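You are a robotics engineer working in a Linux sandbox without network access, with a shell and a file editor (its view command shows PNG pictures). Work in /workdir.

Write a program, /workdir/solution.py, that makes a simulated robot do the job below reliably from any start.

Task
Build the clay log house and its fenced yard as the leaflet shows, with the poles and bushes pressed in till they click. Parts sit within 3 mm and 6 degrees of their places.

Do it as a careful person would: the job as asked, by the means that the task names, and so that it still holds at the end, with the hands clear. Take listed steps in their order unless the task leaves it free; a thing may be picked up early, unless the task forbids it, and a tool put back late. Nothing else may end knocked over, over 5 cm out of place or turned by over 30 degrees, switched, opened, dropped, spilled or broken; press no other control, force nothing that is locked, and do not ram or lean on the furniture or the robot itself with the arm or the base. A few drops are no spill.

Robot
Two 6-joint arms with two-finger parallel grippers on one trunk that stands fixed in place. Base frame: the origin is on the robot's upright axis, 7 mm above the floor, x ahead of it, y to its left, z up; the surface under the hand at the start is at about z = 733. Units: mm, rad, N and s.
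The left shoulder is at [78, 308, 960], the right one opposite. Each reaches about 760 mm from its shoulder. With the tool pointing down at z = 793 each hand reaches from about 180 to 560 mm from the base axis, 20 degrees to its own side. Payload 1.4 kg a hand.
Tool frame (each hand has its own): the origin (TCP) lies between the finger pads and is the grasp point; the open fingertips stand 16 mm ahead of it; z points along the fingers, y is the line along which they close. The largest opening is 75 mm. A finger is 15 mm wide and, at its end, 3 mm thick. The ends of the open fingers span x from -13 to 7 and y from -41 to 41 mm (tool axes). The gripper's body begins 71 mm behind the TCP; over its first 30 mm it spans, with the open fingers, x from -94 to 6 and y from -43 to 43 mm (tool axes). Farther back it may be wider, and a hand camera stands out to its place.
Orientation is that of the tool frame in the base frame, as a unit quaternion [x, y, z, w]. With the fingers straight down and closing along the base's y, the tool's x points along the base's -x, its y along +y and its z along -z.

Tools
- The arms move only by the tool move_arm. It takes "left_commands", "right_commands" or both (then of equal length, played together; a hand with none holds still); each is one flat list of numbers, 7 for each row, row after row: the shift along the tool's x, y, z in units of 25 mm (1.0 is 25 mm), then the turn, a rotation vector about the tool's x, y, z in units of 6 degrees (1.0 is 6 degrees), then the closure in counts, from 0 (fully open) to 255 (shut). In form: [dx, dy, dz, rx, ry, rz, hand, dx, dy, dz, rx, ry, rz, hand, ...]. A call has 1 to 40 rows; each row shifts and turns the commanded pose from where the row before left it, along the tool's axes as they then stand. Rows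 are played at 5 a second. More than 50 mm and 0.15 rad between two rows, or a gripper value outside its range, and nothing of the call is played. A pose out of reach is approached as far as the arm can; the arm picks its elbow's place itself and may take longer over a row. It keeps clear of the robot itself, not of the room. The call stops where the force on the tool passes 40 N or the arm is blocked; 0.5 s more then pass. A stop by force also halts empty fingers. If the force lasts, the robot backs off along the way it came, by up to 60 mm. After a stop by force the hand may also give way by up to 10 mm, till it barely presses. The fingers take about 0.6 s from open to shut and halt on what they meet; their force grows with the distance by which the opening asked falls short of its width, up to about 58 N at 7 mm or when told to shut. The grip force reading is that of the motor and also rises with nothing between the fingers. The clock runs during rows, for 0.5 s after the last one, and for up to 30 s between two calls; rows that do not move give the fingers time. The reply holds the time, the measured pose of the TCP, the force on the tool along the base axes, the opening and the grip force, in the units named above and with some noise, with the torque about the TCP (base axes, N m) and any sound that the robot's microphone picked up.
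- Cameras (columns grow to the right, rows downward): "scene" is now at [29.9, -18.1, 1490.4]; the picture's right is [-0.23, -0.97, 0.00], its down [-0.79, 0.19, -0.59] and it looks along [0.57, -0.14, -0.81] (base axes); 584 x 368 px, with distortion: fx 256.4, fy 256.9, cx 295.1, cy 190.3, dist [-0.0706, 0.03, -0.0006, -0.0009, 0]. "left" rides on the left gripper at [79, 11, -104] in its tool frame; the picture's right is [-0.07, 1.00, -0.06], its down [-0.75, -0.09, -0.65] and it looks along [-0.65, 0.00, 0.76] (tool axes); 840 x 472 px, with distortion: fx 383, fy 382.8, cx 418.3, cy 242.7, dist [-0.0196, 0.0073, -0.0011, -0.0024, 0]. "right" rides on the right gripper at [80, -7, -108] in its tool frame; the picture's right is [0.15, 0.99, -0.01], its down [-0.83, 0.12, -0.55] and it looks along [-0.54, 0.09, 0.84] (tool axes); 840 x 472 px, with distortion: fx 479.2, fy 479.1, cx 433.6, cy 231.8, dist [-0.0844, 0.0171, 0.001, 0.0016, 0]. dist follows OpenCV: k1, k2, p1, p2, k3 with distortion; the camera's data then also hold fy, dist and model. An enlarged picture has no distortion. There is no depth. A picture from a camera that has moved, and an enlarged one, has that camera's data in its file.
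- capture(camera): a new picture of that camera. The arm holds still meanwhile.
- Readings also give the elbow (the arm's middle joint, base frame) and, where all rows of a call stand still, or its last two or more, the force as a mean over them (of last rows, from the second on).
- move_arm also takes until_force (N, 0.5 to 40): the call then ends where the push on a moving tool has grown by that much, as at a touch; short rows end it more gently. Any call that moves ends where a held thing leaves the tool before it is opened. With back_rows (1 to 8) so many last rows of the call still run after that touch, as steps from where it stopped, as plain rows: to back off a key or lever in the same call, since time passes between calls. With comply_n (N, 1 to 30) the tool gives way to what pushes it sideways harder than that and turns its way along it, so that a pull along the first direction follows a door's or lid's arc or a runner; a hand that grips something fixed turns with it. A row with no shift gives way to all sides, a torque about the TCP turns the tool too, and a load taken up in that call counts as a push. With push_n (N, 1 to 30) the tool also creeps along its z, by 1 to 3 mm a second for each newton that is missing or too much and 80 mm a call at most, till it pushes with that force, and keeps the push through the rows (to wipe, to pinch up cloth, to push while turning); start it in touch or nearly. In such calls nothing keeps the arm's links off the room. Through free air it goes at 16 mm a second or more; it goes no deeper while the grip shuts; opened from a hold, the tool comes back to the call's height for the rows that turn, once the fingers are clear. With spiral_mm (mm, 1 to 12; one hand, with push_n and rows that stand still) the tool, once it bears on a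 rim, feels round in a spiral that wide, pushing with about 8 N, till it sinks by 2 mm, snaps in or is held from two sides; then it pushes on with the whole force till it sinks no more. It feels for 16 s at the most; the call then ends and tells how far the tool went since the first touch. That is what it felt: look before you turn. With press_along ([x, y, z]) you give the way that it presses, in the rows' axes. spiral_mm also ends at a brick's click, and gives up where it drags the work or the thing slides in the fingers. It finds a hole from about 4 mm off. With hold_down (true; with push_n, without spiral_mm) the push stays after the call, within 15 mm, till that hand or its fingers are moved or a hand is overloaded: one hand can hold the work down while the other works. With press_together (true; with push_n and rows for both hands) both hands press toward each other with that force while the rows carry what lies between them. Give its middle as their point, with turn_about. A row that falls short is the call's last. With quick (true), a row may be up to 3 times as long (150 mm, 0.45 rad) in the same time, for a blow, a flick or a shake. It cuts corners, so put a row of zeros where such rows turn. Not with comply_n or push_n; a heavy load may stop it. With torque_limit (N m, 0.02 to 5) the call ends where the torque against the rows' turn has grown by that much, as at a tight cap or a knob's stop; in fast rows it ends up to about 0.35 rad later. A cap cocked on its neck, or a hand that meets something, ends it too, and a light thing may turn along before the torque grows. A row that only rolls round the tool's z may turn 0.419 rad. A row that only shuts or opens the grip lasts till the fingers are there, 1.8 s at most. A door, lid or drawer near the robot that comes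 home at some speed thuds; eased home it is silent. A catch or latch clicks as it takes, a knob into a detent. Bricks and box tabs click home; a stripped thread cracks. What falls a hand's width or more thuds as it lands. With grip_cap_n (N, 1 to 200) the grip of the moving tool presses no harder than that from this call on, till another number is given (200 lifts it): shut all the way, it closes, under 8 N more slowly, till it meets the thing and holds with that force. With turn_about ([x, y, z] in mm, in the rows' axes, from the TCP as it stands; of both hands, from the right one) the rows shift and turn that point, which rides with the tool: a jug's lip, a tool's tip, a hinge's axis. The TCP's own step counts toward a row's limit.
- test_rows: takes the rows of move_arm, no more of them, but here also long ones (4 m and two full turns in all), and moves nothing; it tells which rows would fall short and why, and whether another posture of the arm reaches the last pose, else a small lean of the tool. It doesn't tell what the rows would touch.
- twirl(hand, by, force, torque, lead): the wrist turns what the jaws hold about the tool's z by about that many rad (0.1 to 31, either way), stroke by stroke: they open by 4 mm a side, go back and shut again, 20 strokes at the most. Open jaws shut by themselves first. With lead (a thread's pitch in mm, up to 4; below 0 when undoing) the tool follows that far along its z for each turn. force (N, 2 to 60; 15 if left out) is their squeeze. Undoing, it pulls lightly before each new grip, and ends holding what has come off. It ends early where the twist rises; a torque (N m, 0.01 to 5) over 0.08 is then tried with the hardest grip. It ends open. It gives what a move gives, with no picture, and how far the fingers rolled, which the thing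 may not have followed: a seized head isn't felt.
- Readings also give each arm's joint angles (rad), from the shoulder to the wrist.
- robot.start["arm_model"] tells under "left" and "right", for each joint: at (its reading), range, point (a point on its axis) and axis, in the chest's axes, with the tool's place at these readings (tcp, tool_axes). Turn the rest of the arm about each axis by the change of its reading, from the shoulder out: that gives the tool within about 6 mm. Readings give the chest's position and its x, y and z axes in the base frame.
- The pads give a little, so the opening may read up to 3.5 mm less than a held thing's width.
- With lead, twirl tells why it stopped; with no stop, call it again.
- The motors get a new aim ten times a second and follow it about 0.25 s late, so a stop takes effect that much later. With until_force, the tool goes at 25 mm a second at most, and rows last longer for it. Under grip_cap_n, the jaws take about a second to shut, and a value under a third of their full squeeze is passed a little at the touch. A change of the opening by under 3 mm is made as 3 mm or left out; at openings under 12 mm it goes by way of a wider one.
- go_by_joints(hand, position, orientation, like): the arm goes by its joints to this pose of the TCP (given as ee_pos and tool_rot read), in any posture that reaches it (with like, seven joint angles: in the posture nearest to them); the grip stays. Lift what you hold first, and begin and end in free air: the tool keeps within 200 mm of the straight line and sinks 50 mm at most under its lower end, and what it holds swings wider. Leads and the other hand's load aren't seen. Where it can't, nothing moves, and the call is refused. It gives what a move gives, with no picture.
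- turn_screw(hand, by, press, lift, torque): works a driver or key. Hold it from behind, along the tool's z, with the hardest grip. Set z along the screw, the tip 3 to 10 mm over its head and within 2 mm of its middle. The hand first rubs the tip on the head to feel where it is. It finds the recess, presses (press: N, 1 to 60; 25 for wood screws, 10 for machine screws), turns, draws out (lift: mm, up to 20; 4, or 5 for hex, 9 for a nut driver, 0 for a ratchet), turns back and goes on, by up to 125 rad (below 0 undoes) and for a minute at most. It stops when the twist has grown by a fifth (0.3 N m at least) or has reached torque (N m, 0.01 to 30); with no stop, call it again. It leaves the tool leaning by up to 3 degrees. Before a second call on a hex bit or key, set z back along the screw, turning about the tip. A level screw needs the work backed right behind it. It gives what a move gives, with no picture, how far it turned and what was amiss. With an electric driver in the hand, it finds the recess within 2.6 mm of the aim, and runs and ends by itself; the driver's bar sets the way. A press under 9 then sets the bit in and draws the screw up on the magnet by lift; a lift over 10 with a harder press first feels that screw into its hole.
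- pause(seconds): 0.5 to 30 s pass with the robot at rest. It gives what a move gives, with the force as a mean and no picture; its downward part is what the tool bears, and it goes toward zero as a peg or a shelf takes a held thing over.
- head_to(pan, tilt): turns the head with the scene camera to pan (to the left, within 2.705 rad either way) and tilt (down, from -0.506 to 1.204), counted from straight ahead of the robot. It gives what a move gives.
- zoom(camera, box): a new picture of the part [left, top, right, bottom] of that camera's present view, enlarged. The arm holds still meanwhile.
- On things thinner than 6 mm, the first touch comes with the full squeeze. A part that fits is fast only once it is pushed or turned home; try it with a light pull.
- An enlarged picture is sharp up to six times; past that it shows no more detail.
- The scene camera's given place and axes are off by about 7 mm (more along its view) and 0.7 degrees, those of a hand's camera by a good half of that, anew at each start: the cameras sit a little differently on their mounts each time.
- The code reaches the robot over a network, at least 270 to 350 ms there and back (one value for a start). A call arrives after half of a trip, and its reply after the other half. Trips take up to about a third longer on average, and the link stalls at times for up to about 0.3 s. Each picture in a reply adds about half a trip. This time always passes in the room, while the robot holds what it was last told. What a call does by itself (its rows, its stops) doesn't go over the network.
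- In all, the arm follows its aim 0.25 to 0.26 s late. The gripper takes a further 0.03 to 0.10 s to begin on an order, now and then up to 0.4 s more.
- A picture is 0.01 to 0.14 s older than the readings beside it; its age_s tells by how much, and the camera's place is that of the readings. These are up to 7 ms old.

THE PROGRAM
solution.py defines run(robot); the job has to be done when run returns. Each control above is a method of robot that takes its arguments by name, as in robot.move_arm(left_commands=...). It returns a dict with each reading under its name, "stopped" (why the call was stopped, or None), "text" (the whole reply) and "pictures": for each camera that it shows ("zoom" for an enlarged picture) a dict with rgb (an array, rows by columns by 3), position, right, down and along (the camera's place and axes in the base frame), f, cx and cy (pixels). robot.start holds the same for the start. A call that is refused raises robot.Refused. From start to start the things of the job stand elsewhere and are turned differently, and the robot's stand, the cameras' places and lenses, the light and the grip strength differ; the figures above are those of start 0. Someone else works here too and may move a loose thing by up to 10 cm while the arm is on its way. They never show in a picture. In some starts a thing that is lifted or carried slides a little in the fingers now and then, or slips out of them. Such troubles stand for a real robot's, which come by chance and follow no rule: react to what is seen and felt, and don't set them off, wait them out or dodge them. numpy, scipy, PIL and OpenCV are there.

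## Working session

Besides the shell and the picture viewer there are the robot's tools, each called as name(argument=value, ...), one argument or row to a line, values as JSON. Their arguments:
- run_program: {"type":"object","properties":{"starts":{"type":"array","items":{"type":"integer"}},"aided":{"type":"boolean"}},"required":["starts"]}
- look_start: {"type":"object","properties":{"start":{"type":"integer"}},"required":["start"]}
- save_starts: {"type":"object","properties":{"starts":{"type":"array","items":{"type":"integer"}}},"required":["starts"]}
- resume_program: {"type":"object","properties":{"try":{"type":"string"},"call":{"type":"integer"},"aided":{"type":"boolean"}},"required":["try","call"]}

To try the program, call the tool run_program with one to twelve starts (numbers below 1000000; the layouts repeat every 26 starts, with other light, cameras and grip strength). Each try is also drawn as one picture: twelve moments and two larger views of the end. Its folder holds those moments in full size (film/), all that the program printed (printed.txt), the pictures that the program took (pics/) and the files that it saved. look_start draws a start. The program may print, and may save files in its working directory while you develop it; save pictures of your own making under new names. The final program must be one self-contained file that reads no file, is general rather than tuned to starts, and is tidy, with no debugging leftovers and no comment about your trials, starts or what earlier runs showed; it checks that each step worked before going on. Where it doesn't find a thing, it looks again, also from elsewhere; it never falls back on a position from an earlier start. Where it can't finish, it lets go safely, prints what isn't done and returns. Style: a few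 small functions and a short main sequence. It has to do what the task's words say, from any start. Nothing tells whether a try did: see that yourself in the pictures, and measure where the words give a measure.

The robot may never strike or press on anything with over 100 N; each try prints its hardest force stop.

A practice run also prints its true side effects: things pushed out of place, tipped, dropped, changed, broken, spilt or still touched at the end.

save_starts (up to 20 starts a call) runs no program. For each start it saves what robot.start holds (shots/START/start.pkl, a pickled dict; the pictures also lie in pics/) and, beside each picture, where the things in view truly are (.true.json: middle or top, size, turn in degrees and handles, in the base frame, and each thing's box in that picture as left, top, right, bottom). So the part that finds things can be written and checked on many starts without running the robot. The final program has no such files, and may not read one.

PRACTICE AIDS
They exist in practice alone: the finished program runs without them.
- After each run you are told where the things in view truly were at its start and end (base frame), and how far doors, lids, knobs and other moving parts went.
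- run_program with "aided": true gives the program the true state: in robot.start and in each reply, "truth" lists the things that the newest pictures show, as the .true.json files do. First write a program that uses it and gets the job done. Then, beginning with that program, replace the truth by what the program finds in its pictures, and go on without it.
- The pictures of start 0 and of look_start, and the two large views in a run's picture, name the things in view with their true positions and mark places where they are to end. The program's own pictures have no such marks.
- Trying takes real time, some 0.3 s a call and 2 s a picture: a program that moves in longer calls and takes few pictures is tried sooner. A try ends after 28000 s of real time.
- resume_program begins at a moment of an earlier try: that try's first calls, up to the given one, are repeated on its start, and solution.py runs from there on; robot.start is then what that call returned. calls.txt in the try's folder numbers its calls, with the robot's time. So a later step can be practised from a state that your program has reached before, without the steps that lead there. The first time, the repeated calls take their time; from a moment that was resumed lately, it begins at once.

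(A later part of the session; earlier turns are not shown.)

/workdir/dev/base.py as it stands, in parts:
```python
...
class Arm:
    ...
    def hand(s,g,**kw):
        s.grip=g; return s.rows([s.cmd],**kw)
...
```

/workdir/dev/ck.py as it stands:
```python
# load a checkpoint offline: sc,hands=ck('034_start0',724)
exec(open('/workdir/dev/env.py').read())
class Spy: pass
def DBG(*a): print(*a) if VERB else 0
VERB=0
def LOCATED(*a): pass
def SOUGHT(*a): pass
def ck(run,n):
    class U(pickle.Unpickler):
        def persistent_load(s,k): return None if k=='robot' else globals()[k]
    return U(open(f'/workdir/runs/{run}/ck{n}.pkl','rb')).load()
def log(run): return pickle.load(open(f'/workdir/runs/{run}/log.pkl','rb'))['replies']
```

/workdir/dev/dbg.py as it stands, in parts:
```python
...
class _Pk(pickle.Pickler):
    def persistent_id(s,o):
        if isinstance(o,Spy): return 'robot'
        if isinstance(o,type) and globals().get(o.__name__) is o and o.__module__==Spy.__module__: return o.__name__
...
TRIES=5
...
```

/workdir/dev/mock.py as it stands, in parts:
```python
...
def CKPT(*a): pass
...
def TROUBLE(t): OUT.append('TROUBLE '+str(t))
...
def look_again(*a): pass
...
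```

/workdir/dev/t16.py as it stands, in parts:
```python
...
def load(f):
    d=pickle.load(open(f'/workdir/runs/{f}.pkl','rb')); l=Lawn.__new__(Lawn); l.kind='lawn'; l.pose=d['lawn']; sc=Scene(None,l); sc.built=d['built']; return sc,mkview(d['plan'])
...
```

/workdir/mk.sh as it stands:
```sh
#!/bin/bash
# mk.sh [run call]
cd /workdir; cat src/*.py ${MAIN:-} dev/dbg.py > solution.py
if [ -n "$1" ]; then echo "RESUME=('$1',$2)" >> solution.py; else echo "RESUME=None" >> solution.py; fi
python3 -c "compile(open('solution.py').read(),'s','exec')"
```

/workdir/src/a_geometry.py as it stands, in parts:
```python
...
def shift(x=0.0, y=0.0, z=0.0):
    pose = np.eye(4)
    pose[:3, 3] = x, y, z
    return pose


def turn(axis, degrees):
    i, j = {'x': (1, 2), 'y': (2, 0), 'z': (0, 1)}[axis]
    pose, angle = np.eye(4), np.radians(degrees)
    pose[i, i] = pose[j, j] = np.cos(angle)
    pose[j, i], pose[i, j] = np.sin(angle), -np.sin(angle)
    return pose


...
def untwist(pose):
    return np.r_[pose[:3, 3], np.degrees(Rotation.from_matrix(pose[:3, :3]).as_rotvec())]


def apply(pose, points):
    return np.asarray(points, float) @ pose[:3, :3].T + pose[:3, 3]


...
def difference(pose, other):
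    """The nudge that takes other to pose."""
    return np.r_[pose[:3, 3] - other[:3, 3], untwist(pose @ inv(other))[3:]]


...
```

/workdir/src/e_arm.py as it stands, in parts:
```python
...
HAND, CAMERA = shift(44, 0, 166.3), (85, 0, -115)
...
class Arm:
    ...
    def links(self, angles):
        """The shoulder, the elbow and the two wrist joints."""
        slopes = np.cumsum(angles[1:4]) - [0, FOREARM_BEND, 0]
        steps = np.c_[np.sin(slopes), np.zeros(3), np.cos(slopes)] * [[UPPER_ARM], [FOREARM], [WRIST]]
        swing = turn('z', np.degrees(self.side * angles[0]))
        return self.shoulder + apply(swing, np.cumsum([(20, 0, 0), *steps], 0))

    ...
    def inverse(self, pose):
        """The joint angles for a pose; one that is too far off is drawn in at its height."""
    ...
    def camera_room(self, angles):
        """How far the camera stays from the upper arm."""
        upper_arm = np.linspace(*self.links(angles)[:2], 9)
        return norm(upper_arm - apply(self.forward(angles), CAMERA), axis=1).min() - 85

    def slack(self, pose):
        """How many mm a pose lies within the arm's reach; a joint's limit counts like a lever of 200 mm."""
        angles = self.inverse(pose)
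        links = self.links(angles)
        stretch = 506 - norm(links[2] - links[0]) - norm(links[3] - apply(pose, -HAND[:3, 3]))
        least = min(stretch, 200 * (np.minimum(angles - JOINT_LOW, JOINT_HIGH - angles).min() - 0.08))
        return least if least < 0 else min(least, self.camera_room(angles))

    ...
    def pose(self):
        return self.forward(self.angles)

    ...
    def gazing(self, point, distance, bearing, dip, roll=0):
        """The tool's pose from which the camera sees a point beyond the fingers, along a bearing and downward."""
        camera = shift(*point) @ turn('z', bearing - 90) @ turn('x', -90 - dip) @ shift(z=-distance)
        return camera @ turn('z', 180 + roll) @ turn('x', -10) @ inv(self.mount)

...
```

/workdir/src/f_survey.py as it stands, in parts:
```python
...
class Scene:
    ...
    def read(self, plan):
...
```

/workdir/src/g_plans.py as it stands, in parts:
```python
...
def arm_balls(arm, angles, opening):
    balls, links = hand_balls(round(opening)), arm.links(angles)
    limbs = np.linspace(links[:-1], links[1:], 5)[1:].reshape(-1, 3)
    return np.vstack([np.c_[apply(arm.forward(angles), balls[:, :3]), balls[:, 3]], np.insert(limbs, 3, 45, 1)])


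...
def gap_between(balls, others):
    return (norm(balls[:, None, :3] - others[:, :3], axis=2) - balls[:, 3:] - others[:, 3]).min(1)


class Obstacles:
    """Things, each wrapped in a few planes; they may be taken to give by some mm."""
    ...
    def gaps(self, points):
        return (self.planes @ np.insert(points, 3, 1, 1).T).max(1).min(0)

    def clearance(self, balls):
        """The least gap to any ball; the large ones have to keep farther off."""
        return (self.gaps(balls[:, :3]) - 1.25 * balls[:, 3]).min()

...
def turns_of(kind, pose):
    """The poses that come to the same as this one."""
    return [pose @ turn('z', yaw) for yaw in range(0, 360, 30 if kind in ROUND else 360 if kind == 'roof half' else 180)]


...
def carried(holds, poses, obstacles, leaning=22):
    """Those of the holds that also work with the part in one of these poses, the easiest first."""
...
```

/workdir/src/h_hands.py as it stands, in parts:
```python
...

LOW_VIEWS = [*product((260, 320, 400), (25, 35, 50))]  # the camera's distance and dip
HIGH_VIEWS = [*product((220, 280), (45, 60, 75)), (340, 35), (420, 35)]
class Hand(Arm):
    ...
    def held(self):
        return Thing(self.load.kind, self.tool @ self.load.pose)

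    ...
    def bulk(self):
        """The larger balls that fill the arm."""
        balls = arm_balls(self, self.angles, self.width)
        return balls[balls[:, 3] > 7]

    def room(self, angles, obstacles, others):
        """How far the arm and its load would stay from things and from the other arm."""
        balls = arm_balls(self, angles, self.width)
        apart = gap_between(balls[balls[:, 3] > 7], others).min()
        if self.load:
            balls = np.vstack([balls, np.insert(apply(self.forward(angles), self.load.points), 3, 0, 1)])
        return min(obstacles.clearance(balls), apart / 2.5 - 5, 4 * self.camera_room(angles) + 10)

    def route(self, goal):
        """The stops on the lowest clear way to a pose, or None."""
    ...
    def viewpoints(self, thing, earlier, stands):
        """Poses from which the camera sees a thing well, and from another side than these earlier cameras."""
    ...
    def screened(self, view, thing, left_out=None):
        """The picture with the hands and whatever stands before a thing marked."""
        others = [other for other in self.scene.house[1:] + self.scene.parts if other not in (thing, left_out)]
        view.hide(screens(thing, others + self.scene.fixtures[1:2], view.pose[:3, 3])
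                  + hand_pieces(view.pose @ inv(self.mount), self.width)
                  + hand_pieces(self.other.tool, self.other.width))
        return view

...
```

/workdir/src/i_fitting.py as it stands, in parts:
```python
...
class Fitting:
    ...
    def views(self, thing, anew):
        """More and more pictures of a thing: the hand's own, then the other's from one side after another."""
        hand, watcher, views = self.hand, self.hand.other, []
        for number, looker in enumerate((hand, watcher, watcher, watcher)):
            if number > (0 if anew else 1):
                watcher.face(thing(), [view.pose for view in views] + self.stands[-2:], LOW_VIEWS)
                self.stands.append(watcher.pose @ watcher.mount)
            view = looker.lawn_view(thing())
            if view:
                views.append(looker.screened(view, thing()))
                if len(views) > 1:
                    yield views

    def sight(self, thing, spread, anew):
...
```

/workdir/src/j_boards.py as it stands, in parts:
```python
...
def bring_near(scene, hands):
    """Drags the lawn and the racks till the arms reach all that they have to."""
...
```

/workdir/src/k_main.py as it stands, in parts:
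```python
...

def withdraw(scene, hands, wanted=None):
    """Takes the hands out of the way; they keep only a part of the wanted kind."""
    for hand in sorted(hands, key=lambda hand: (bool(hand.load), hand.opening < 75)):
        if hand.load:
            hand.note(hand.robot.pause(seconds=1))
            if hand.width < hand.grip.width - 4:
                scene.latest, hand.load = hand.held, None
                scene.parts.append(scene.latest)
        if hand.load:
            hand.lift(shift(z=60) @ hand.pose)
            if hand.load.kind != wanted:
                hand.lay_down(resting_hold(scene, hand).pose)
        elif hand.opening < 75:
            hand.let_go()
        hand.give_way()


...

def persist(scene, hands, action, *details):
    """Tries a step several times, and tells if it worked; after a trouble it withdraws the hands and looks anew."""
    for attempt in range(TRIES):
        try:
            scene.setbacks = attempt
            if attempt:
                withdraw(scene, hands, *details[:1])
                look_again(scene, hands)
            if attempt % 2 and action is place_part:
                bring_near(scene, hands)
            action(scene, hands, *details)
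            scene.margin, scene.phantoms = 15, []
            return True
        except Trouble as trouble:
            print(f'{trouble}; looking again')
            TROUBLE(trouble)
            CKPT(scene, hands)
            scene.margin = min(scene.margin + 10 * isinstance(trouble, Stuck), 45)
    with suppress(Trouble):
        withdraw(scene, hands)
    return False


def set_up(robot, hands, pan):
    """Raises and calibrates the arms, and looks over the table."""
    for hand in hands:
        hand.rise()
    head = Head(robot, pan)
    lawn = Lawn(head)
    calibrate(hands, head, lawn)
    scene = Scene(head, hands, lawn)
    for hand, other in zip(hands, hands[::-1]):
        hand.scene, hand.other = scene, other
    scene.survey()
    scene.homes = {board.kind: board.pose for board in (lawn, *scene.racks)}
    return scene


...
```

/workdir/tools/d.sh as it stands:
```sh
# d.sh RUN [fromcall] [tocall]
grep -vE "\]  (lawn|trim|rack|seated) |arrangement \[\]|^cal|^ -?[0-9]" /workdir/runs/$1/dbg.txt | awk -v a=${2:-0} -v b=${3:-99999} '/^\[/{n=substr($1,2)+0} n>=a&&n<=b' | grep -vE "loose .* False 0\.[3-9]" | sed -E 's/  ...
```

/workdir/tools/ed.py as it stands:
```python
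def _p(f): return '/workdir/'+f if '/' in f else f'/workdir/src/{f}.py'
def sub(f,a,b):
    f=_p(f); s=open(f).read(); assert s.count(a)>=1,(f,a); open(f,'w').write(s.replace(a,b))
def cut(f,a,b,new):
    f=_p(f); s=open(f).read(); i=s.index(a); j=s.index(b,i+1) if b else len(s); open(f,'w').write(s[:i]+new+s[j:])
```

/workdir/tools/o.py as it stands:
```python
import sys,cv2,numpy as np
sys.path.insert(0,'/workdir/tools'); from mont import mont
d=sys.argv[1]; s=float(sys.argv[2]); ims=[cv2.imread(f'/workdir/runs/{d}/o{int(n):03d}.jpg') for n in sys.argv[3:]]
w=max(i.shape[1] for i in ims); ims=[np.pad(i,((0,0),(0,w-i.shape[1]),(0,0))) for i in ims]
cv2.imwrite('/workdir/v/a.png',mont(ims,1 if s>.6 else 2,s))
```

```bash
cd /workdir && cat > dev/t50.py <<'E'
exec(open('/workdir/dev/ck.py').read())
sc,hands=ck('037_start14',286)
L,R=hands
print('R',untwist(R.pose),R.angles)
vs=R.viewpoints(L.held,[L.pose@L.mount],LOW_VIEWS); print(len(vs))
ob,oth=Obstacles(sc.things),L.bulk()
def parts(a):
    balls=arm_balls(R,a,R.width); return np.array([ob.clearance(balls),gap_between(balls[balls[:,3]>7],oth).min()/2.5-5,4*R.camera_room(a)+10])
print(parts(R.angles))
for v in vs:
    t=time.time(); r=R.route(v); print(untwist(v),norm(difference(v,R.pose)),parts(R.inverse(v)),None if r is None else len(r),time.time()-t)
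for n,k,r in log('037_start14')[278:287]: print(n,str(k)[:100])
E
python3 dev/t50.py; ls runs/037_start14/pics | awk -F_ '$1>=1' | sort -n | head -5; grep -n "^28[3-6]" runs/037_start14/calls.txt; python3 tools/o.py 037_start15 0.7 36 37 38
```

```text
R [ 331.64 -303.4  1189.62    0.71  131.63   -0.36] [ 0.   -0.31  1.38  1.23  1.58  0.01]
0
[ 69.72  73.44 397.41]
move_arm {'left_commands': [0.09743831820214383, -0.012664423365117727, -0.2520192035991795, -0.0189859909091
go_by_joints {'hand': 'left', 'position': [509.627046661293, 182.8604760553305, 851.8492351776591], 'orientation'
go_by_joints {'hand': 'left', 'position': [364.02380721214786, 10.388212260302225, 851.6450575323844], 'orientati
go_by_joints {'hand': 'left', 'position': [364.15546565138783, 10.21106146885404, 811.5395165687767], 'orientatio
zoom {'camera': 'left', 'box': [0.0, 0.0, 640.16, 359.71]}
zoom {'camera': 'right', 'box': [700.0, 0.0, 840.0, 78.67]}
zoom {'camera': 'right', 'box': [700.0, 0.0, 840.0, 78.67]}
zoom {'camera': 'right', 'box': [700.0, 0.0, 840.0, 78.67]}
pause {'seconds': 1}
004_zoom.json
004_zoom.png
005_zoom.json
005_zoom.png
008_zoom.json
283:283 417.1 s zoom
284:284 418.1 s zoom
285:285 419.1 s zoom
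286:286 420.1 s zoom
```

View /workdir/v/a.png

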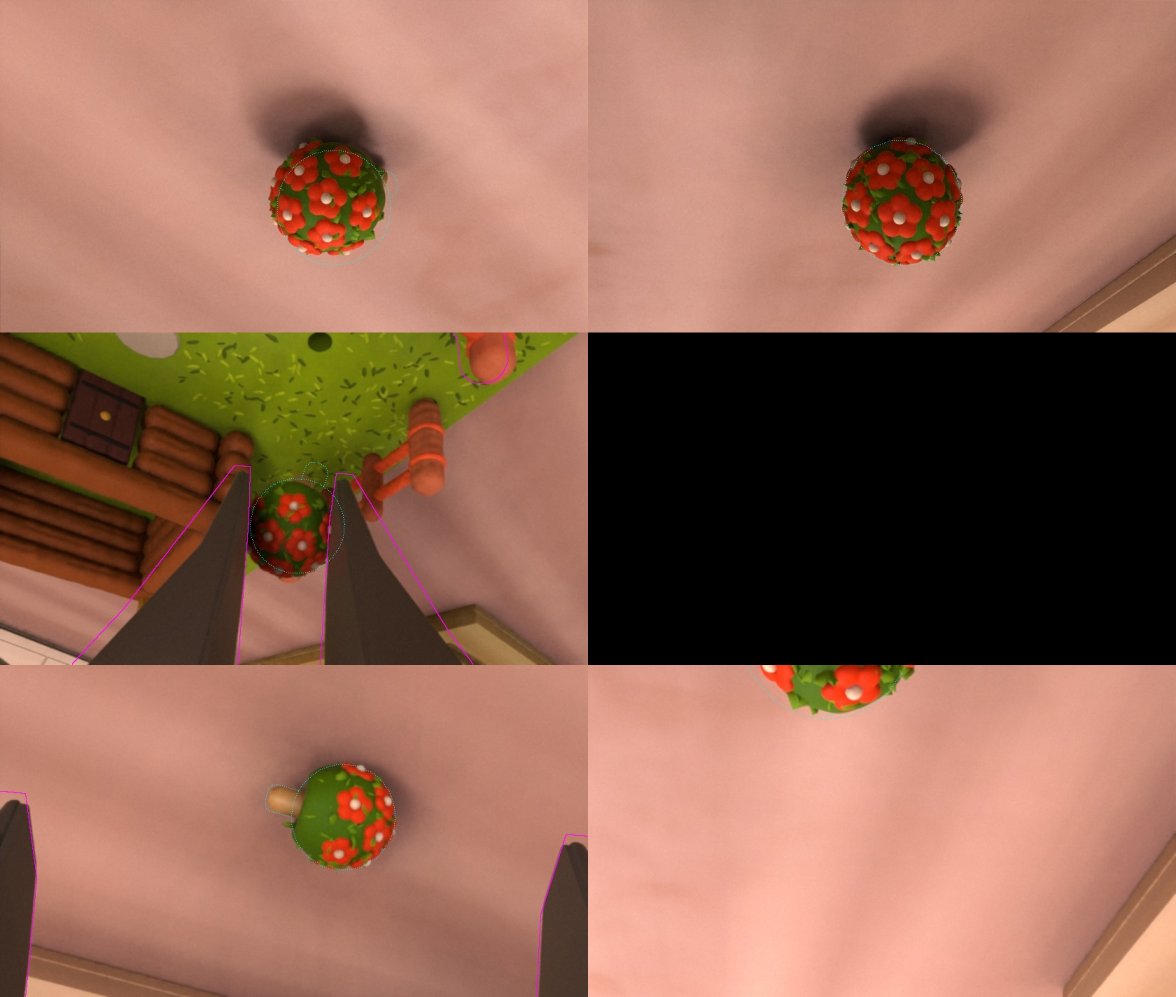

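```bash
cd /workdir && cat >> dev/t50.py <<'E'
print(untwist(L.pose),L.links(L.angles),apply(L.pose,CAMERA))
others = np.vstack([L.bulk() - (0, 0, depth, 0) for depth in (0, 50)])
for d,dip in product((260,320,400,480),(15,25,35,50,65)):
  for roll in (0,-30,30):
    o=[]
    for b in range(-180,180,15):
        p=R.gazing(L.held.middle,d,b,dip,roll)
        if R.slack(p)>0: o.append(f'{b}:{R.room(R.inverse(p),ob,others):.0f}')
    if roll==0: print(d,dip,roll,' '.join(o))
E
python3 dev/t50.py | tail -25
```

```text
pause {'seconds': 1}
[ 366.66    4.37  818.34 -147.57  -89.54  -17.26] [[  70.25  281.73  960.1 ]
 [ 191.34  118.4  1128.49]
 [ 332.86  -72.5  1043.92]
 [ 328.61  -66.76  970.27]] [392.19  54.91 949.65]
260 15 0 -30:-50 -15:-60 0:-60 15:-60 30:-56 45:-17 60:-15 75:-18 90:-18 105:-15 120:-8
260 25 0 -30:-38 -15:-23 0:-20 15:-18 30:-22 45:-23 60:-25 75:-29 90:-26 105:-19 120:-11
260 35 0 -30:-30 -15:-40 0:-29 15:-26 30:-34 45:-33 60:-31 75:-33 90:-29 105:-21 120:-14
260 50 0 -45:-26 -30:-27 -15:-33 0:-31 15:-29 30:-32 45:-29 60:-27 75:-24 90:-26 105:-23 120:-18
260 65 0 -60:-24 -45:-23 -30:-19 -15:-27 0:-30 15:-23 30:-23 150:-19 165:-22
320 15 0 -15:-45 0:-45 15:-45 30:-45 45:-45 60:5 75:3 90:4 105:9
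320 25 0 -30:-33 -15:-22 0:-20 15:-12 30:-4 45:-3 60:-5 75:-8 90:-8 105:-2
320 35 0 -30:-36 -15:-26 0:-31 15:-23 30:-17 45:-18 60:-20 75:-23 90:-21 105:-14
320 50 0 -45:-24 -30:-30 -15:-35 0:-31 15:-26 30:-29 45:-30 60:-26 75:-29 90:-28 105:-20
320 65 0 -45:-24 -30:-26
400 15 0 0:-83 15:-38 30:-24 60:-24 75:32 90:34
400 25 0 -15:-41 0:-93 15:-26 30:21 60:21 75:19 90:21
400 35 0 -15:-22 0:-57 15:-35 30:5 45:8 60:7 75:3 90:5
400 50 0 0:-20 15:-23 30:-15 45:-17 60:-14 75:-11
400 65 0 
480 15 0 15:-48 30:-7 60:-3 75:40 90:65
480 25 0 0:-110 15:-57 30:22 60:49 75:48
480 35 0 0:-95 15:-30 30:23 45:35 60:34 75:32
480 50 0 
480 65 0 
```

```bash
cd /workdir && cat > /tmp/e.py <<'E'
exec(open('/workdir/tools/ed.py').read())
sub('h_hands',"LOW_VIEWS = [*product((260, 320, 400), (25, 35, 50))]","LOW_VIEWS = [*product((260, 320, 400, 480), (25, 35, 50))]")
sub('i_fitting',"""                views.append(looker.screened(view, thing()))
                if len(views) > 1:
                    yield views
""","""                views.append(looker.screened(view, thing()))
            if view and views[1:] or number == 3 and len(views) == 1:
                yield views
""")
cut('k_main','def persist','def set_up','''def persist(scene, hands, action, *details):
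    """Tries a step several times, and tells if it worked.

    After a trouble it withdraws the hands and looks anew; after the same one again, it also takes the part anew.
    """
    troubles = []
    for attempt in range(TRIES):
        try:
            scene.setbacks = attempt
            if attempt:
                withdraw(scene, hands, details[:troubles.count(troubles[-1]) % 2])
                look_again(scene, hands)
            if attempt % 2 and action is place_part:
                bring_near(scene, hands)
            action(scene, hands, *details)
            scene.margin, scene.phantoms = 15, []
            return True
        except Trouble as trouble:
            print(f'{trouble}; looking again')
            troubles.append(str(trouble))
            TROUBLE(trouble)
            CKPT(scene, hands)
            scene.margin = min(scene.margin + 10 * isinstance(trouble, Stuck), 45)
    with suppress(Trouble):
        withdraw(scene, hands)
    return False


''')
sub('k_main','''def withdraw(scene, hands, wanted=None):
    """Takes the hands out of the way; they keep only a part of the wanted kind."""''','''def withdraw(scene, hands, wanted=()):
    """Takes the hands out of the way; they keep only a part of a wanted kind."""''')
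sub('k_main',"if hand.load.kind != wanted:","if hand.load.kind not in wanted:")
E
python3 /tmp/e.py; ./mk.sh
```

```text
(no output)
```

run_program(
  starts=[26,29,30,17,18,19],
  aided=true,
)

```text
start 26: the program ran to its end; ended at 1501 s after 1042 calls; force stops 0; side effects: none; picture: runs/038_start26/film.png
truly, at the start (base frame, mm): log house lawn middle [484.0, -78.0, 780.0], turned -102.0 degrees; lower side wall middle [446.0, -298.0, 764.0], turned -91.0 degrees; doorway wall middle [464.0, 363.0, 759.0], turned 7.0 degrees; plain end wall middle [504.0, -299.0, 764.0], turned -91.0 degrees; window wall middle [445.0, -434.0, 760.0], turned -91.0 degrees; window wall middle [562.0, -299.0, 760.0], turned -91.0 degrees; log gable middle [387.0, -433.0, 778.0], turned -89.0 degrees; log gable middle [388.0, -297.0, 778.0], turned 89.0 degrees; plank door middle [520.0, 302.0, 763.0], turned -93.0 degrees; ridge beam middle [212.0, -451.0, 746.0], turned -20.0 degrees; roof half middle [451.0, 119.0, 786.0], turned -102.0 degrees; roof half middle [468.0, 266.0, 786.0], turned -97.0 degrees; long fence middle [511.0, 109.0, 766.0], turned -93.0 degrees; long fence middle [516.0, 214.0, 766.0], turned -93.0 degrees; short fence middle [565.0, 89.0, 766.0], turned -93.0 degrees; short fence middle [568.0, 166.0, 766.0], turned -93.0 degrees
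truly, at the end (base frame, mm): log house lawn middle [489.0, -62.0, 780.0], turned -108.0 degrees; lower side wall middle [538.0, -33.0, 777.0], turned 162.0 degrees; doorway wall middle [493.0, -63.0, 777.0], turned -108.0 degrees; window wall middle [538.0, -34.0, 808.0], turned -19.0 degrees; log gable middle [494.0, -63.0, 827.0], turned 72.0 degrees; plank door middle [493.0, -64.0, 768.0], turned 72.0 degrees; roof half middle [501.0, -65.0, 847.0], turned -108.0 degrees; roof half middle [549.0, -81.0, 847.0], turned 72.0 degrees; long fence middle [503.0, 20.0, 771.0], turned -18.0 degrees; long fence middle [452.0, -136.0, 771.0], turned -18.0 degrees; short fence middle [420.0, 5.0, 771.0], turned 72.0 degrees; short fence middle [394.0, -76.0, 771.0], turned -108.0 degrees; corner pole middle [544.0, -166.0, 786.0], turned -31.0 degrees; corner pole middle [594.0, -10.0, 786.0], turned -90.0 degrees; rose bush middle [430.0, -87.0, 768.0], turned -46.0 degrees; rose bush middle [456.0, -7.0, 766.0], turned -106.0 degrees
stopped (left hand): the held thing left the tool; the commanded pose is now the measured one; looking again
real s 2451 cpu 219

start 29: the program ran to its end; ended at 1502 s after 987 calls; force stops 0; side effects: none; picture: runs/038_start29/film.png
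truly, at the start (base frame, mm): log house lawn middle [538.0, 120.0, 781.0], turned -87.0 degrees; lower side wall middle [362.0, 433.0, 765.0], turned 119.0 degrees; lower side wall middle [463.0, 489.0, 765.0], turned 119.0 degrees; doorway wall middle [478.0, 342.0, 765.0], turned -61.0 degrees; plain end wall middle [412.0, 461.0, 765.0], turned -61.0 degrees; window wall middle [428.0, 314.0, 761.0], turned 119.0 degrees; window wall middle [529.0, 370.0, 761.0], turned 119.0 degrees; log gable middle [514.0, 518.0, 779.0], turned 119.0 degrees; log gable middle [574.0, 410.0, 779.0], turned -61.0 degrees; plank door middle [582.0, -269.0, 764.0], turned 88.0 degrees; ridge beam middle [519.0, -262.0, 760.0], turned -146.0 degrees; roof half middle [645.0, -107.0, 787.0], turned 96.0 degrees; roof half middle [687.0, -270.0, 780.0], turned 8.0 degrees; long fence middle [588.0, -77.0, 768.0], turned 88.0 degrees; long fence middle [585.0, -181.0, 768.0], turned 88.0 degrees; short fence middle [535.0, -58.0, 768.0], turned 88.0 degrees
truly, at the end (base frame, mm): log house lawn middle [400.0, 122.0, 781.0], turned -95.0 degrees; lower side wall middle [434.0, 77.0, 778.0], turned 175.0 degrees; lower side wall middle [441.0, 161.0, 778.0], turned 175.0 degrees; doorway wall middle [405.0, 122.0, 778.0], turned -95.0 degrees; plain end wall middle [470.0, 116.0, 778.0], turned -95.0 degrees; window wall middle [441.0, 161.0, 810.0], turned 174.0 degrees; window wall middle [434.0, 76.0, 810.0], turned 175.0 degrees; log gable middle [405.0, 121.0, 828.0], turned 85.0 degrees; log gable middle [471.0, 115.0, 828.0], turned -95.0 degrees; plank door middle [405.0, 121.0, 769.0], turned 84.0 degrees; ridge beam middle [440.0, 118.0, 857.0], turned 175.0 degrees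; roof half middle [412.0, 121.0, 849.0], turned -95.0 degrees; roof half middle [464.0, 116.0, 849.0], turned 85.0 degrees; long fence middle [381.0, 42.0, 773.0], turned -5.0 degrees; long fence middle [395.0, 205.0, 773.0], turned -5.0 degrees; short fence middle [310.0, 87.0, 773.0], turned 85.0 degrees
real s 2174 cpu 165

start 30: the program ran to its end; ended at 1546 s after 1037 calls; force stops 0; side effects: none; picture: runs/038_start30/film.png
truly, at the start (base frame, mm): log house lawn middle [540.0, 164.0, 773.0], turned 174.0 degrees; lower side wall middle [624.0, -200.0, 757.0], turned -92.0 degrees; lower side wall middle [511.0, -61.0, 757.0], turned -92.0 degrees; doorway wall middle [377.0, 403.0, 753.0], turned 88.0 degrees; plain end wall middle [569.0, -62.0, 757.0], turned -92.0 degrees; window wall middle [508.0, -197.0, 753.0], turned -92.0 degrees; window wall middle [627.0, -64.0, 753.0], turned -92.0 degrees; log gable middle [450.0, -195.0, 771.0], turned -92.0 degrees; log gable middle [453.0, -59.0, 771.0], turned -92.0 degrees; plank door middle [502.0, 554.0, 756.0], turned -95.0 degrees; ridge beam middle [297.0, -61.0, 739.0], turned -8.0 degrees; roof half middle [421.0, 384.0, 779.0], turned -97.0 degrees; roof half middle [433.0, 521.0, 779.0], turned -95.0 degrees; long fence middle [486.0, 362.0, 760.0], turned -95.0 degrees; long fence middle [495.0, 467.0, 760.0], turned -95.0 degrees; short fence middle [538.0, 341.0, 760.0], turned -95.0 degrees
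truly, at the end (base frame, mm): log house lawn middle [427.0, 101.0, 773.0], turned 173.0 degrees; lower side wall middle [464.0, 58.0, 770.0], turned -98.0 degrees; lower side wall middle [380.0, 68.0, 770.0], turned -97.0 degrees; doorway wall middle [426.0, 96.0, 770.0], turned -7.0 degrees; plain end wall middle [417.0, 30.0, 770.0], turned 173.0 degrees; window wall middle [463.0, 58.0, 802.0], turned -97.0 degrees; window wall middle [380.0, 69.0, 802.0], turned -97.0 degrees; log gable middle [417.0, 31.0, 820.0], turned 172.0 degrees; plank door middle [426.0, 96.0, 761.0], turned 173.0 degrees; roof half middle [418.0, 38.0, 841.0], turned -8.0 degrees; roof half middle [425.0, 89.0, 841.0], turned 173.0 degrees; long fence middle [510.0, 103.0, 765.0], turned -97.0 degrees; long fence middle [347.0, 123.0, 765.0], turned 83.0 degrees; short fence middle [395.0, 192.0, 765.0], turned -7.0 degrees; short fence middle [480.0, 181.0, 765.0], turned 173.0 degrees; corner pole middle [335.0, 28.0, 779.0], turned -111.0 degrees
stopped in row 6 (right hand): the held thing left the tool; the commanded pose is now the measured one; looking again
real s 2378 cpu 212

start 17: the program ran to its end; ended at 958 s after 625 calls; force stops 1, the hardest at 40 N; side effects: none; picture: runs/038_start17/film.png
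truly, at the start (base frame, mm): log house lawn middle [519.0, 15.0, 769.0], turned -84.0 degrees; lower side wall middle [440.0, -249.0, 753.0], turned 97.0 degrees; lower side wall middle [456.0, -384.0, 753.0], turned 97.0 degrees; doorway wall middle [513.0, -378.0, 753.0], turned -83.0 degrees; plain end wall middle [498.0, -243.0, 753.0], turned -83.0 degrees; window wall middle [555.0, -236.0, 748.0], turned 97.0 degrees; window wall middle [571.0, -371.0, 748.0], turned 97.0 degrees; log gable middle [613.0, -229.0, 767.0], turned 97.0 degrees; log gable middle [629.0, -364.0, 767.0], turned 97.0 degrees; plank door middle [539.0, 192.0, 752.0], turned 78.0 degrees; ridge beam middle [435.0, 280.0, 748.0], turned -85.0 degrees; roof half middle [629.0, 366.0, 775.0], turned 69.0 degrees; roof half middle [603.0, 217.0, 775.0], turned 74.0 degrees; long fence middle [579.0, 381.0, 755.0], turned 78.0 degrees; long fence middle [557.0, 279.0, 755.0], turned 78.0 degrees; short fence middle [530.0, 409.0, 755.0], turned 78.0 degrees
truly, at the end (base frame, mm): log house lawn middle [438.0, 28.0, 769.0], turned -95.0 degrees; lower side wall middle [479.0, 66.0, 766.0], turned -5.0 degrees; lower side wall middle [472.0, -17.0, 766.0], turned 175.0 degrees; doorway wall middle [432.0, -377.0, 753.0], turned -84.0 degrees; plain end wall middle [421.0, -243.0, 753.0], turned -85.0 degrees; window wall middle [479.0, -238.0, 748.0], turned 95.0 degrees; window wall middle [491.0, -373.0, 748.0], turned 95.0 degrees; log gable middle [537.0, -233.0, 767.0], turned 95.0 degrees; log gable middle [548.0, -368.0, 767.0], turned 95.0 degrees; plank door middle [279.0, 49.0, 747.0], turned -150.0 degrees; ridge beam middle [368.0, 279.0, 748.0], turned -84.0 degrees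; roof half middle [313.0, 431.0, 762.0], turned 60.0 degrees; roof half middle [536.0, 218.0, 775.0], turned 75.0 degrees; long fence middle [510.0, 382.0, 755.0], turned 79.0 degrees; long fence middle [489.0, 279.0, 755.0], turned 79.0 degrees; short fence middle [460.0, 409.0, 755.0], turned 79.0 degrees
the door does not go in; looking again
stopped in row 8 (left hand): the force on the tool passed its limit at 40 N (the readings are from after the stop); the commanded pose is now the measured one; looking again
the door does not go in; looking again
no door is in sight; looking again
the fingers miss the door; looking again
Not built: door, doorway wall, plain end wall, short fence, short fence, long fence, long fence, bush, bush, pole, pole, window wall, window wall, gable, gable, beam, roof half, roof half
real s 1629 cpu 223

start 18: the program ran to its end; ended at 1902 s after 1207 calls; force stops 0; side effects: none; picture: runs/038_start18/film.png
truly, at the start (base frame, mm): log house lawn middle [550.0, 33.0, 786.0], turned -99.0 degrees; lower side wall middle [578.0, 246.0, 770.0], turned 92.0 degrees; lower side wall middle [462.0, 242.0, 770.0], turned 92.0 degrees; doorway wall middle [521.0, 464.0, 765.0], turned -7.0 degrees; plain end wall middle [520.0, 244.0, 770.0], turned 92.0 degrees; window wall middle [573.0, 382.0, 766.0], turned 92.0 degrees; window wall middle [457.0, 378.0, 766.0], turned -88.0 degrees; log gable middle [631.0, 384.0, 784.0], turned 92.0 degrees; log gable middle [636.0, 249.0, 784.0], turned 92.0 degrees; plank door middle [531.0, -392.0, 769.0], turned -92.0 degrees; ridge beam middle [478.0, -359.0, 764.0], turned 87.0 degrees; roof half middle [600.0, -216.0, 792.0], turned 78.0 degrees; roof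 half middle [587.0, -365.0, 792.0], turned 97.0 degrees; long fence middle [542.0, -199.0, 772.0], turned 87.0 degrees; long fence middle [536.0, -304.0, 772.0], turned 87.0 degrees; short fence middle [489.0, -179.0, 772.0], turned -92.0 degrees
truly, at the end (base frame, mm): log house lawn middle [379.0, -27.0, 786.0], turned -83.0 degrees; lower side wall middle [422.0, -64.0, 783.0], turned 7.0 degrees; doorway wall middle [384.0, -26.0, 783.0], turned -83.0 degrees; window wall middle [422.0, -64.0, 814.0], turned -173.0 degrees; window wall middle [411.0, 20.0, 814.0], turned 7.0 degrees; log gable middle [450.0, -18.0, 833.0], turned -83.0 degrees; log gable middle [384.0, -26.0, 833.0], turned 98.0 degrees; roof half middle [391.0, -25.0, 853.0], turned -82.0 degrees; roof half middle [441.0, -19.0, 853.0], turned 97.0 degrees; long fence middle [378.0, -109.0, 777.0], turned -173.0 degrees; long fence middle [357.0, 53.0, 777.0], turned -173.0 degrees; short fence middle [299.0, -80.0, 777.0], turned -83.0 degrees; short fence middle [288.0, 5.0, 777.0], turned 97.0 degrees; corner pole middle [473.0, -97.0, 791.0], turned 132.0 degrees; corner pole middle [452.0, 65.0, 791.0], turned -105.0 degrees; rose bush middle [337.0, -75.0, 772.0], turned 83.0 degrees
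the bush does not go in; looking again
the bush does not go in; looking again
real s 3433 cpu 223

start 19: the program ran to its end; ended at 1259 s after 855 calls; force stops 0; side effects: none; picture: runs/038_start19/film.png
truly, at the start (base frame, mm): log house lawn middle [507.0, 18.0, 772.0], turned -81.0 degrees; lower side wall middle [351.0, 406.0, 756.0], turned 103.0 degrees; lower side wall middle [463.0, 433.0, 756.0], turned 103.0 degrees; doorway wall middle [439.0, 287.0, 756.0], turned 103.0 degrees; plain end wall middle [407.0, 419.0, 756.0], turned 103.0 degrees; window wall middle [382.0, 274.0, 751.0], turned 103.0 degrees; window wall middle [495.0, 300.0, 751.0], turned 103.0 degrees; log gable middle [520.0, 446.0, 770.0], turned 103.0 degrees; log gable middle [551.0, 314.0, 770.0], turned 103.0 degrees; plank door middle [631.0, -345.0, 755.0], turned 100.0 degrees; ridge beam middle [472.0, -336.0, 738.0], turned 103.0 degrees; roof half middle [658.0, -153.0, 777.0], turned 95.0 degrees; roof half middle [688.0, -304.0, 777.0], turned 88.0 degrees; long fence middle [598.0, -155.0, 758.0], turned 100.0 degrees; long fence middle [616.0, -258.0, 758.0], turned 100.0 degrees; short fence middle [542.0, -147.0, 758.0], turned 100.0 degrees
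truly, at the end (base frame, mm): log house lawn middle [452.0, 0.0, 772.0], turned -73.0 degrees; lower side wall middle [500.0, -29.0, 769.0], turned 17.0 degrees; lower side wall middle [476.0, 52.0, 769.0], turned -163.0 degrees; doorway wall middle [457.0, 3.0, 769.0], turned 107.0 degrees; plain end wall middle [519.0, 22.0, 769.0], turned -73.0 degrees; window wall middle [501.0, -29.0, 800.0], turned -163.0 degrees; window wall middle [475.0, 52.0, 800.0], turned -163.0 degrees; log gable middle [457.0, 2.0, 818.0], turned -72.0 degrees; log gable middle [520.0, 22.0, 818.0], turned 107.0 degrees; plank door middle [457.0, 2.0, 760.0], turned -74.0 degrees; ridge beam middle [491.0, 13.0, 848.0], turned -163.0 degrees; roof half middle [512.0, 20.0, 839.0], turned 107.0 degrees; roof half middle [464.0, 5.0, 839.0], turned -73.0 degrees; long fence middle [465.0, -81.0, 763.0], turned -163.0 degrees; long fence middle [416.0, 75.0, 763.0], turned 17.0 degrees; short fence middle [383.0, -67.0, 763.0], turned -73.0 degrees
the beam cannot be laid aside
real s 1812 cpu 141
```

```bash
cd /workdir && rm -rf /tmp/src_bak7 && cp -r src /tmp/src_bak7; W=170 bash tools/d.sh 038_start17 | awk '/===== door/{p=1} p' | head -150
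```

```text
[234] ===== door
[241] located #13 door 0.62 [-1.6 0.3 -2 0.4 -0.6 -0.8] 0.62 0.62 0.57 0.57 true[1 0.1 1.1] yaw 1 tilt 0/1
[245] gripped [0.1 -0.6 -1 -0.1 -0.2 0 ] 5.0
[246] fetched door left 3.08
[253] located #14 door 0.65 [-0.6 0 0.1 -0.2 -0.1 -0.2] 0.65 0.28 0.64 0.28 true[1 -0.8 0.1] yaw 0 tilt 12/12
[257] landed [-10 -8.8 13.9 -0.4 0.7 -0.1] [-3.5, 3.0, 9.0]
[260] landed [-13.9 -11.3 11.4 -1.1 1.7 -0.2] [-3.5, 3.2, 8.6]
[264] located #15 door 0.61 [0.1 -0.1 0.3 -0.3 0.1 -0.1] 0.61 0.60 0.60 0.59 true[1 -0.8 -0.3] yaw 0 tilt 17/17
[266] landed [-15.1 -9.6 11.3 -0.9 2.1 -0.3] [-5.9, 7.2, 8.5]
[269] landed [-11.4 -8 13.1 -0.5 1.3 -0.1] [-3.3, 4.5, 8.7]
[275] located #16 door 0.19 [1.6 0 -1.9 -0.1 -0 -0 ] 0.19 0.20 0.18 0.13 true[-1.2 -0 0.8] yaw 0 tilt 16/16
[278] located #17 door 0.56 [0.4 0.1 0.5 -0.1 2.1 -0.1] 0.56 0.56 0.33 0.56 0.38 true[0.7 0 -1.2] yaw 0 tilt 16/18
[280] landed [-8.4 -6.4 15.4 -0.7 2.1 -0.2] [-1.8, 1.9, 9.0]
[283] landed [-10.1 -8 13.7 -1.4 2.2 -0.2] [-5.0, 5.4, 10.8]
[286] located #18 door 0.63 [-0.2 -0.3 -0.4 -0.2 -2.6 -0.2] 0.62 0.61 0.62 0.63 true[0.2 -0.7 -0.5] yaw 1 tilt 16/15
[288] landed [-12.2 -11.9 14.6 -1.3 1.4 0.1] [-2.4, 1.5, 9.0]
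[291] landed [-11.8 -9.4 14.4 -0.5 1.4 -0.2] [-5.4, 5.1, 9.4]
[296] located #19 door 0.2 [1.8 0.1 -2.6 -0 0 0 ] 0.21 0.21 0.15 0.12 true[-1.1 -0.2 1.9] yaw 0 tilt 17/17
[300] located #20 door 0.56 [-0.2 0.2 0.4 -0.1 0.1 -0.1] 0.56 0.53 0.15 0.55 0.37 true[0.8 -0.4 -1.1] yaw 1 tilt 17/17
[302] landed [-13.7 -8.6 14 -0.6 2.1 -0.3] [-5.1, 3.7, 10.3]
[305] landed [-13.7 -10.6 14 -0.9 2.5 -0.4] [-4.7, 4.1, 10.4]
[308] located #21 door 0.62 [0.1 -0 -0.3 -0.1 -0 -0 ] 0.62 0.52 0.59 0.59 true[0.4 -0.4 -0.7] yaw 1 tilt 18/17
[310] landed [-12.2 -9.8 14 -0.6 2.4 -0.1] [-3.9, 3.6, 9.4]
[313] landed [-12.5 -10.9 14.1 -0.8 2.2 -0.4] [2.0, -0.4, 9.6]
[317] located #22 door 0.21 [2.2 -0.1 -3.4 0 -0 0 ] 0.21 0.20 0.15 0.18 true[-2 -0.9 2.5] yaw 0 tilt 18/18
[319] located #23 door 0.57 [-0 0 0.3 -0.1 0.1 0 ] 0.57 0.52 0.30 0.57 0.34 true[0.1 -0 -1.2] yaw 1 tilt 18/18
[321] landed [-11.7 -10.9 15.4 -0.6 2.3 -0.1] [-4.5, 4.6, 10.7]
[324] landed [-10.5 -10.4 16.5 -0.6 1.7 -0.1] [-3.4, 3.0, 10.1]
[327] located #24 door 0.59 [-0.2 -0.1 -0.2 -0.1 -0.1 -0.1] 0.59 0.52 0.59 0.59 true[0.2 -0.8 -0.6] yaw 1 tilt 18/17
[327] TROUBLE Trouble('the door does not go in') insert < _dropping < place_part | 
ckpt 327
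[345] surveyed; missing [] wall [552 -1.4]
[345] fetched door left 0.67
[350] located #25 door 0.62 [-0 0.2 -0.4 0.1 0.2 -0.1] 0.62 0.31 0.62 0.26 true[1.1 -0.7 -0.1] yaw 1 tilt 13/12
[354] landed [-12 -8.6 14.5 -0.9 1.5 -0.1] [-1.8, 0.8, 10.7]
[357] landed [-16.1 -10.8 12.4 -1.5 2.8 -0.5] [0.1, -0.1, 9.1]
[361] located #26 door 0.62 [-0 -0.3 0.5 -0.1 -0.2 -0.1] 0.62 0.61 0.62 0.62 true[1.3 -0.8 -1.2] yaw 1 tilt 18/17
[363] landed [-15.4 -11.5 12 -1.3 2.7 -0.4] [-7.2, 7.0, 11.6]
[366] landed [-14.6 -11.9 12.5 -0.9 2.7 -0.1] [-2.8, 3.2, 11.8]
[370] located #27 door 0.21 [0.2 0.2 0.6 0 -0.1 -0 ] 0.21 0.22 0.16 0.12 true[1.2 -0.9 -1.7] yaw 1 tilt 19/18
[372] located #28 door 0.57 [0.1 0.1 -0.1 -0.1 0.1 -0.1] 0.57 0.47 0.33 0.50 0.28 true[0.3 -0.9 -1.4] yaw 1 tilt 19/19
[374] landed [-11.9 -10.8 16.1 -0.8 2.6 -0.3] [-1.3, 0.0, 12.3]
[377] landed [-14.4 -13.2 13.9 -1.4 3 -0.2] [-2.8, 3.4, 10.2]
[380] located #29 door 0.61 [-0.1 -0 -0 -0.1 -0.1 0 ] 0.61 0.54 0.59 0.60 true[-0.5 -1.4 -1.6] yaw 1 tilt 18/18
[382] landed [-14.1 -13.7 13.8 -1.5 2.9 -0.4] [-4.7, 3.3, 10.3]
[385] landed [-14.1 -13.5 14 -1.3 3.1 -0.3] [-4.5, 5.4, 10.9]
[389] located #30 door 0.2 [0.6 0 -0.2 0 -0.1 -0 ] 0.20 0.15 0.23 0.22 true[-0.5 -0.8 -0.9] yaw 1 tilt 19/18
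[391] located #31 door 0.58 [-0 0 0.3 -0.1 -0.3 -0 ] 0.58 0.16 0.23 0.58 0.39 true[0.2 -0.8 -1.4] yaw 1 tilt 19/18
[393] landed [-17 -13.5 12.7 -1.6 3.4 -0.4] [-6.1, 6.5, 12.9]
[396] landed [-15.6 -15.2 12.7 -1.9 3.2 -0.3] [-6.2, 5.6, 12.0]
[399] located #32 door 0.61 [0.1 -0 -0.4 -0.1 -0 -0 ] 0.61 0.52 0.60 0.60 true[0.2 -0.7 -1.5] yaw 2 tilt 19/18
[401] landed [-16.2 -17.2 12.3 -2.2 3.7 -0.7] [-3.3, 4.8, 10.2]
[404] TROUBLE Trouble('stopped in row 8 (left hand): the force on the tool passed its limit at 40 N (the readings are from after the stop); the commanded pose is now the 
ckpt 404
[422] surveyed; missing [] wall [552 -1.4]
[422] fetched door left 0.71
[427] located #33 door 0.6 [-0 0.4 -0.5 -0.1 0.6 0.2] 0.60 0.32 0.60 0.60 true[-0.1 -1 -0.9] yaw 2 tilt 14/13
[431] landed [-9.5 -6.4 15.4 -0.6 1.1 -0 ] [-4.1, 3.0, 10.8]
[434] landed [-12.6 -6.7 13.8 -0.9 2 -0.1] [-1.6, 2.1, 10.3]
[438] located #34 door 0.62 [0 -0.3 0.6 -0 -0.5 -0 ] 0.62 0.28 0.62 0.24 true[0.3 -0.4 -1.2] yaw 2 tilt 17/16
[440] landed [-13.2 -8.7 13.8 -0.8 2.1 -0.2] [-1.5, 1.0, 10.6]
[443] landed [-14.4 -9.8 13.3 -1 2.6 -0.2] [-0.5, 2.8, 9.5]
[447] located #35 door 0.2 [0.8 -0 -0.5 0 -0.1 0 ] 0.21 0.21 0.15 0.17 true[-1.2 -0.2 -0.3] yaw 1 tilt 19/18
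[449] located #36 door 0.57 [0.3 0 0.3 -0.1 -1.5 0.1] 0.57 0.46 0.33 0.57 0.41 true[-0.6 -0.3 -1.2] yaw 1 tilt 19/17
[451] landed [-16.3 -13 12.6 -0.7 2.6 0.2] [-5.1, 5.1, 9.7]
[454] landed [-16.4 -13.3 13.3 -0.7 2.8 -0.2] [-3.1, 3.8, 10.4]
[457] located #37 door 0.58 [-0.4 -0 -0.3 -0 0.7 0 ] 0.58 0.48 0.54 0.54 true[0.3 -0.5 -1.2] yaw 1 tilt 20/18
[459] landed [-16.2 -14.3 14.9 -1.1 3.5 -0.4] [-5.4, 5.2, 8.3]
[462] landed [-15.2 -15.2 14.3 -1.3 3.3 -0 ] [-2.8, 2.9, 9.6]
[466] located #38 door 0.23 [0.3 -0.1 -0.2 -0 -5.1 -0.1] 0.23 0.23 0.18 0.14 true[-0 -0.7 -1.2] yaw 1 tilt 20/13
[468] located #39 door 0.58 [-0 -0 0.2 -0 -0 -0.1] 0.58 0.56 0.37 0.58 0.27 true[-0.3 -0.8 -1.7] yaw 1 tilt 20/18
[470] landed [-15.7 -13.6 14.1 -1.2 3.2 -0.2] [-5.3, 5.7, 10.3]
[473] landed [-14.7 -14.9 14.5 -1.2 3.2 -0.6] [-4.4, 3.7, 10.0]
[476] located #40 door 0.62 [-0.1 0 0.1 -0.1 0.3 -0 ] 0.62 0.34 0.61 0.48 true[-0.2 -0.4 -1.7] yaw 1 tilt 19/18
[478] landed [-14.7 -14.4 14.9 -1.4 3.2 -0.3] [-1.4, -0.3, 10.1]
[481] landed [-3.6 -18.5 -0.6 -2.5 1.7 -1 ] [-0.7, -1.7, 6.5]
[485] located #41 door 0.19 [1.5 0 -1.9 0.1 -0 -0 ] 0.19 0.09 0.12 0.15 true[-1.8 -0.6 0.6] yaw 1 tilt 18/17
[487] located #42 door 0.55 [0.4 0.1 0.1 0.1 0.1 -0.1] 0.54 0.22 0.11 0.55 0.41 true[0.3 -0.6 -1.1] yaw 2 tilt 18/17
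[489] landed [-2.7 -18.1 4.6 -2.1 1.3 -0.9] [-8.0, 2.8, 7.4]
[492] landed [-6.1 -17.5 7.1 -2.8 1.2 -1.2] [-4.9, -0.7, 8.2]
[495] located #43 door 0.63 [-0 -0.1 -0 0 0.2 -0.1] 0.63 0.53 0.63 0.63 true[0.2 -0.5 -1.1] yaw 1 tilt 18/18
[495] TROUBLE Trouble('the door does not go in') insert < _dropping < place_part | 
ckpt 495
[522] loose door True 0.04 [527.7 -57.1 738.7]
[522] surveyed; missing ['door'] wall [552 -1.4]
[529] loose door True 0.14 [422.1 -208.1 738.6]
[538] loose door True 0.45 [546.8 178.4 736.9]
[539] arrangement [('yard rack', array([-20, 0]))]
[539] ===== drag yard rack [-20 0] left long fence [-20 0.]
[544] located #44 long fence 0.64 [-3.3 -1 -0.6 1.1 0.6 -0 ] 0.64 0.64 0.64 0.64 true[2.6 1 0.1] yaw -0 tilt 0/0
[547] gripped [-0.5 -1.2 1.2 -0 0.3 -0.3] 5.6
[549] hauled [-20 0.] [-28 -0.3 0.5 -0 1.9 -0.3] [5.2, -0.5, 1.8]
[569] loose door True 0.05 [401 444.9 737.9]
[569] surveyed; missing ['door'] wall [552 -1.4]
[569] TROUBLE Lost('no door is in sight') next_move < <lambda> < fetch < place_part | 
ckpt 569
[583] loose door True 0.04 [533.8 106.3 739.8]
[583] surveyed; missing ['door'] wall [552 -1.4]
[590] loose door True 0.12 [421.9 -207.4 739.7]
[599] loose door True 0.2 [534.7 134.6 739 ]
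[605] located #45 door 0.25 [12.9 -1.6 -0.9 -1.2 1.3 -0.3] 0.19 0.20 0.27 0.17 true[108.3 29.2 241.6] yaw 38 tilt 0/91
[616] gripped [-0.7 0.5 3.6 -0.1 0.4 0 ] 0.0
[616] TROUBLE Lost('the fingers miss the door') grasp < take < fetch < place_part | 
ckpt 616
```

```bash
cd /workdir && python3 tools/o.py 038_start17 0.8 14 17; cat > dev/t51.py <<'E'
exec(open('/workdir/dev/ck.py').read())
sc,hands=ck('038_start17',327)
L,R=hands
seats=turns_of('door',sc.lawn.pose@shift(0,5))
h=carried([L.hold],seats,Obstacles(sc.things))[0]; seat=h.pose
print('grip',untwist(L.grip.pose),np.degrees(np.arcsin(-(seat@L.grip.pose)[2,:2])),'slid',untwist(L.load.pose@L.grip.pose),h.cost,'seat',untwist(inv(sc.lawn.pose)@seat))
tip=shift(10,0,-8); goal=shift(z=8)@seat@tip@shift(x=-3)@turn('y',14)@inv(tip)
for name,p in (('seat',seat),('goal',goal)):
    tool=p@inv(L.load.pose); a=L.inverse(tool); print(name,'pitch',np.degrees(np.arcsin(-tool[2,:2])),'slack',L.slack(tool),a)
    for t in sc.things:
        b=arm_balls(L,a,6); g=Obstacles([t]).gaps(b[:,:3])-b[:,3]
        if g.min()<25: print('  ',t.kind,round(g.min(),1),apply(inv(tool),b[g.argmin(),:3]),b[g.argmin(),3])
for n,k,r in log('038_start17')[253:260]: print(n,r['left_ee_pos'],r['left_wrist_force'],r['left_torque'],r['left_joint angles'])
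E
python3 dev/t51.py
```

```text
grip [ -0.   0.  25.   0. 180.   0.] [ 0. -0.] slid [ 1.19  0.34 -1.57  1.22 -0.39  0.88] 0.6565130313383866 seat [ 0.  5.  0.  0.  0. -0.]
seat pitch [-0.38 -1.22] slack 24.726576769861065 [ 0.69  1.1   0.98  1.04  1.59 -0.96]
   lawn 7.1 [-5.66 -4.72 14.5 ] 1.7171052631578938
   dowel 0.5 [-38.16  12.32 -38.  ] 9.31578947368421
   lower side wall 2.8 [-31.52   9.57 -19.  ] 6.565789473684211
goal pitch [-14.38  -1.39] slack -11.617976249106512 [ 0.76  1.38  0.46  1.44  1.78 -0.88]
   lawn 15.3 [-2.84 -8.32 15.13] 1.7171052631578938
   dowel -2.4 [-26.25   7.27 -27.37] 7.868421052631579
   lower side wall 0.7 [-28.7    5.96 -18.37] 6.565789473684211
go_by_joints [428.5, 40.9, 812.6] [4.0, -3.8, -1.2] [-0.06, 0.03, -0.01] [0.75, 1.278, 0.0, 0.546, 1.536, 1.749, -0.846]
move_arm [436.8, 36.0, 798.5] [-2.5, 2.4, 2.8] [-0.16, 0.02, 0.05] [0.745, 1.297, 0.0, 0.553, 1.475, 1.744, -0.857]
go_by_joints [429.9, 40.3, 800.5] [1.9, -1.7, 0.1] [0.04, 0.01, -0.03] [0.749, 1.307, 0.0, 0.536, 1.52, 1.745, -0.848]
move_arm [434.7, 37.7, 797.2] [-3.5, 3.0, 9.0] [-0.36, -0.11, -0.12] [0.744, 1.337, 0.0, 0.483, 1.527, 1.738, -0.86]
move_arm [431.8, 43.2, 796.9] [5.6, -4.5, 3.7] [-0.3, 0.03, 0.0] [0.744, 1.312, 0.0, 0.545, 1.51, 1.754, -0.859]
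go_by_joints [430.1, 42.7, 799.8] [5.3, -5.0, 0.7] [0.07, 0.08, 0.0] [0.749, 1.319, 0.0, 0.522, 1.532, 1.756, -0.853]
move_arm [432.9, 41.6, 795.9] [-3.5, 3.2, 8.6] [-0.47, -0.03, -0.06] [0.742, 1.34, 0.0, 0.489, 1.538, 1.744, -0.859]
```

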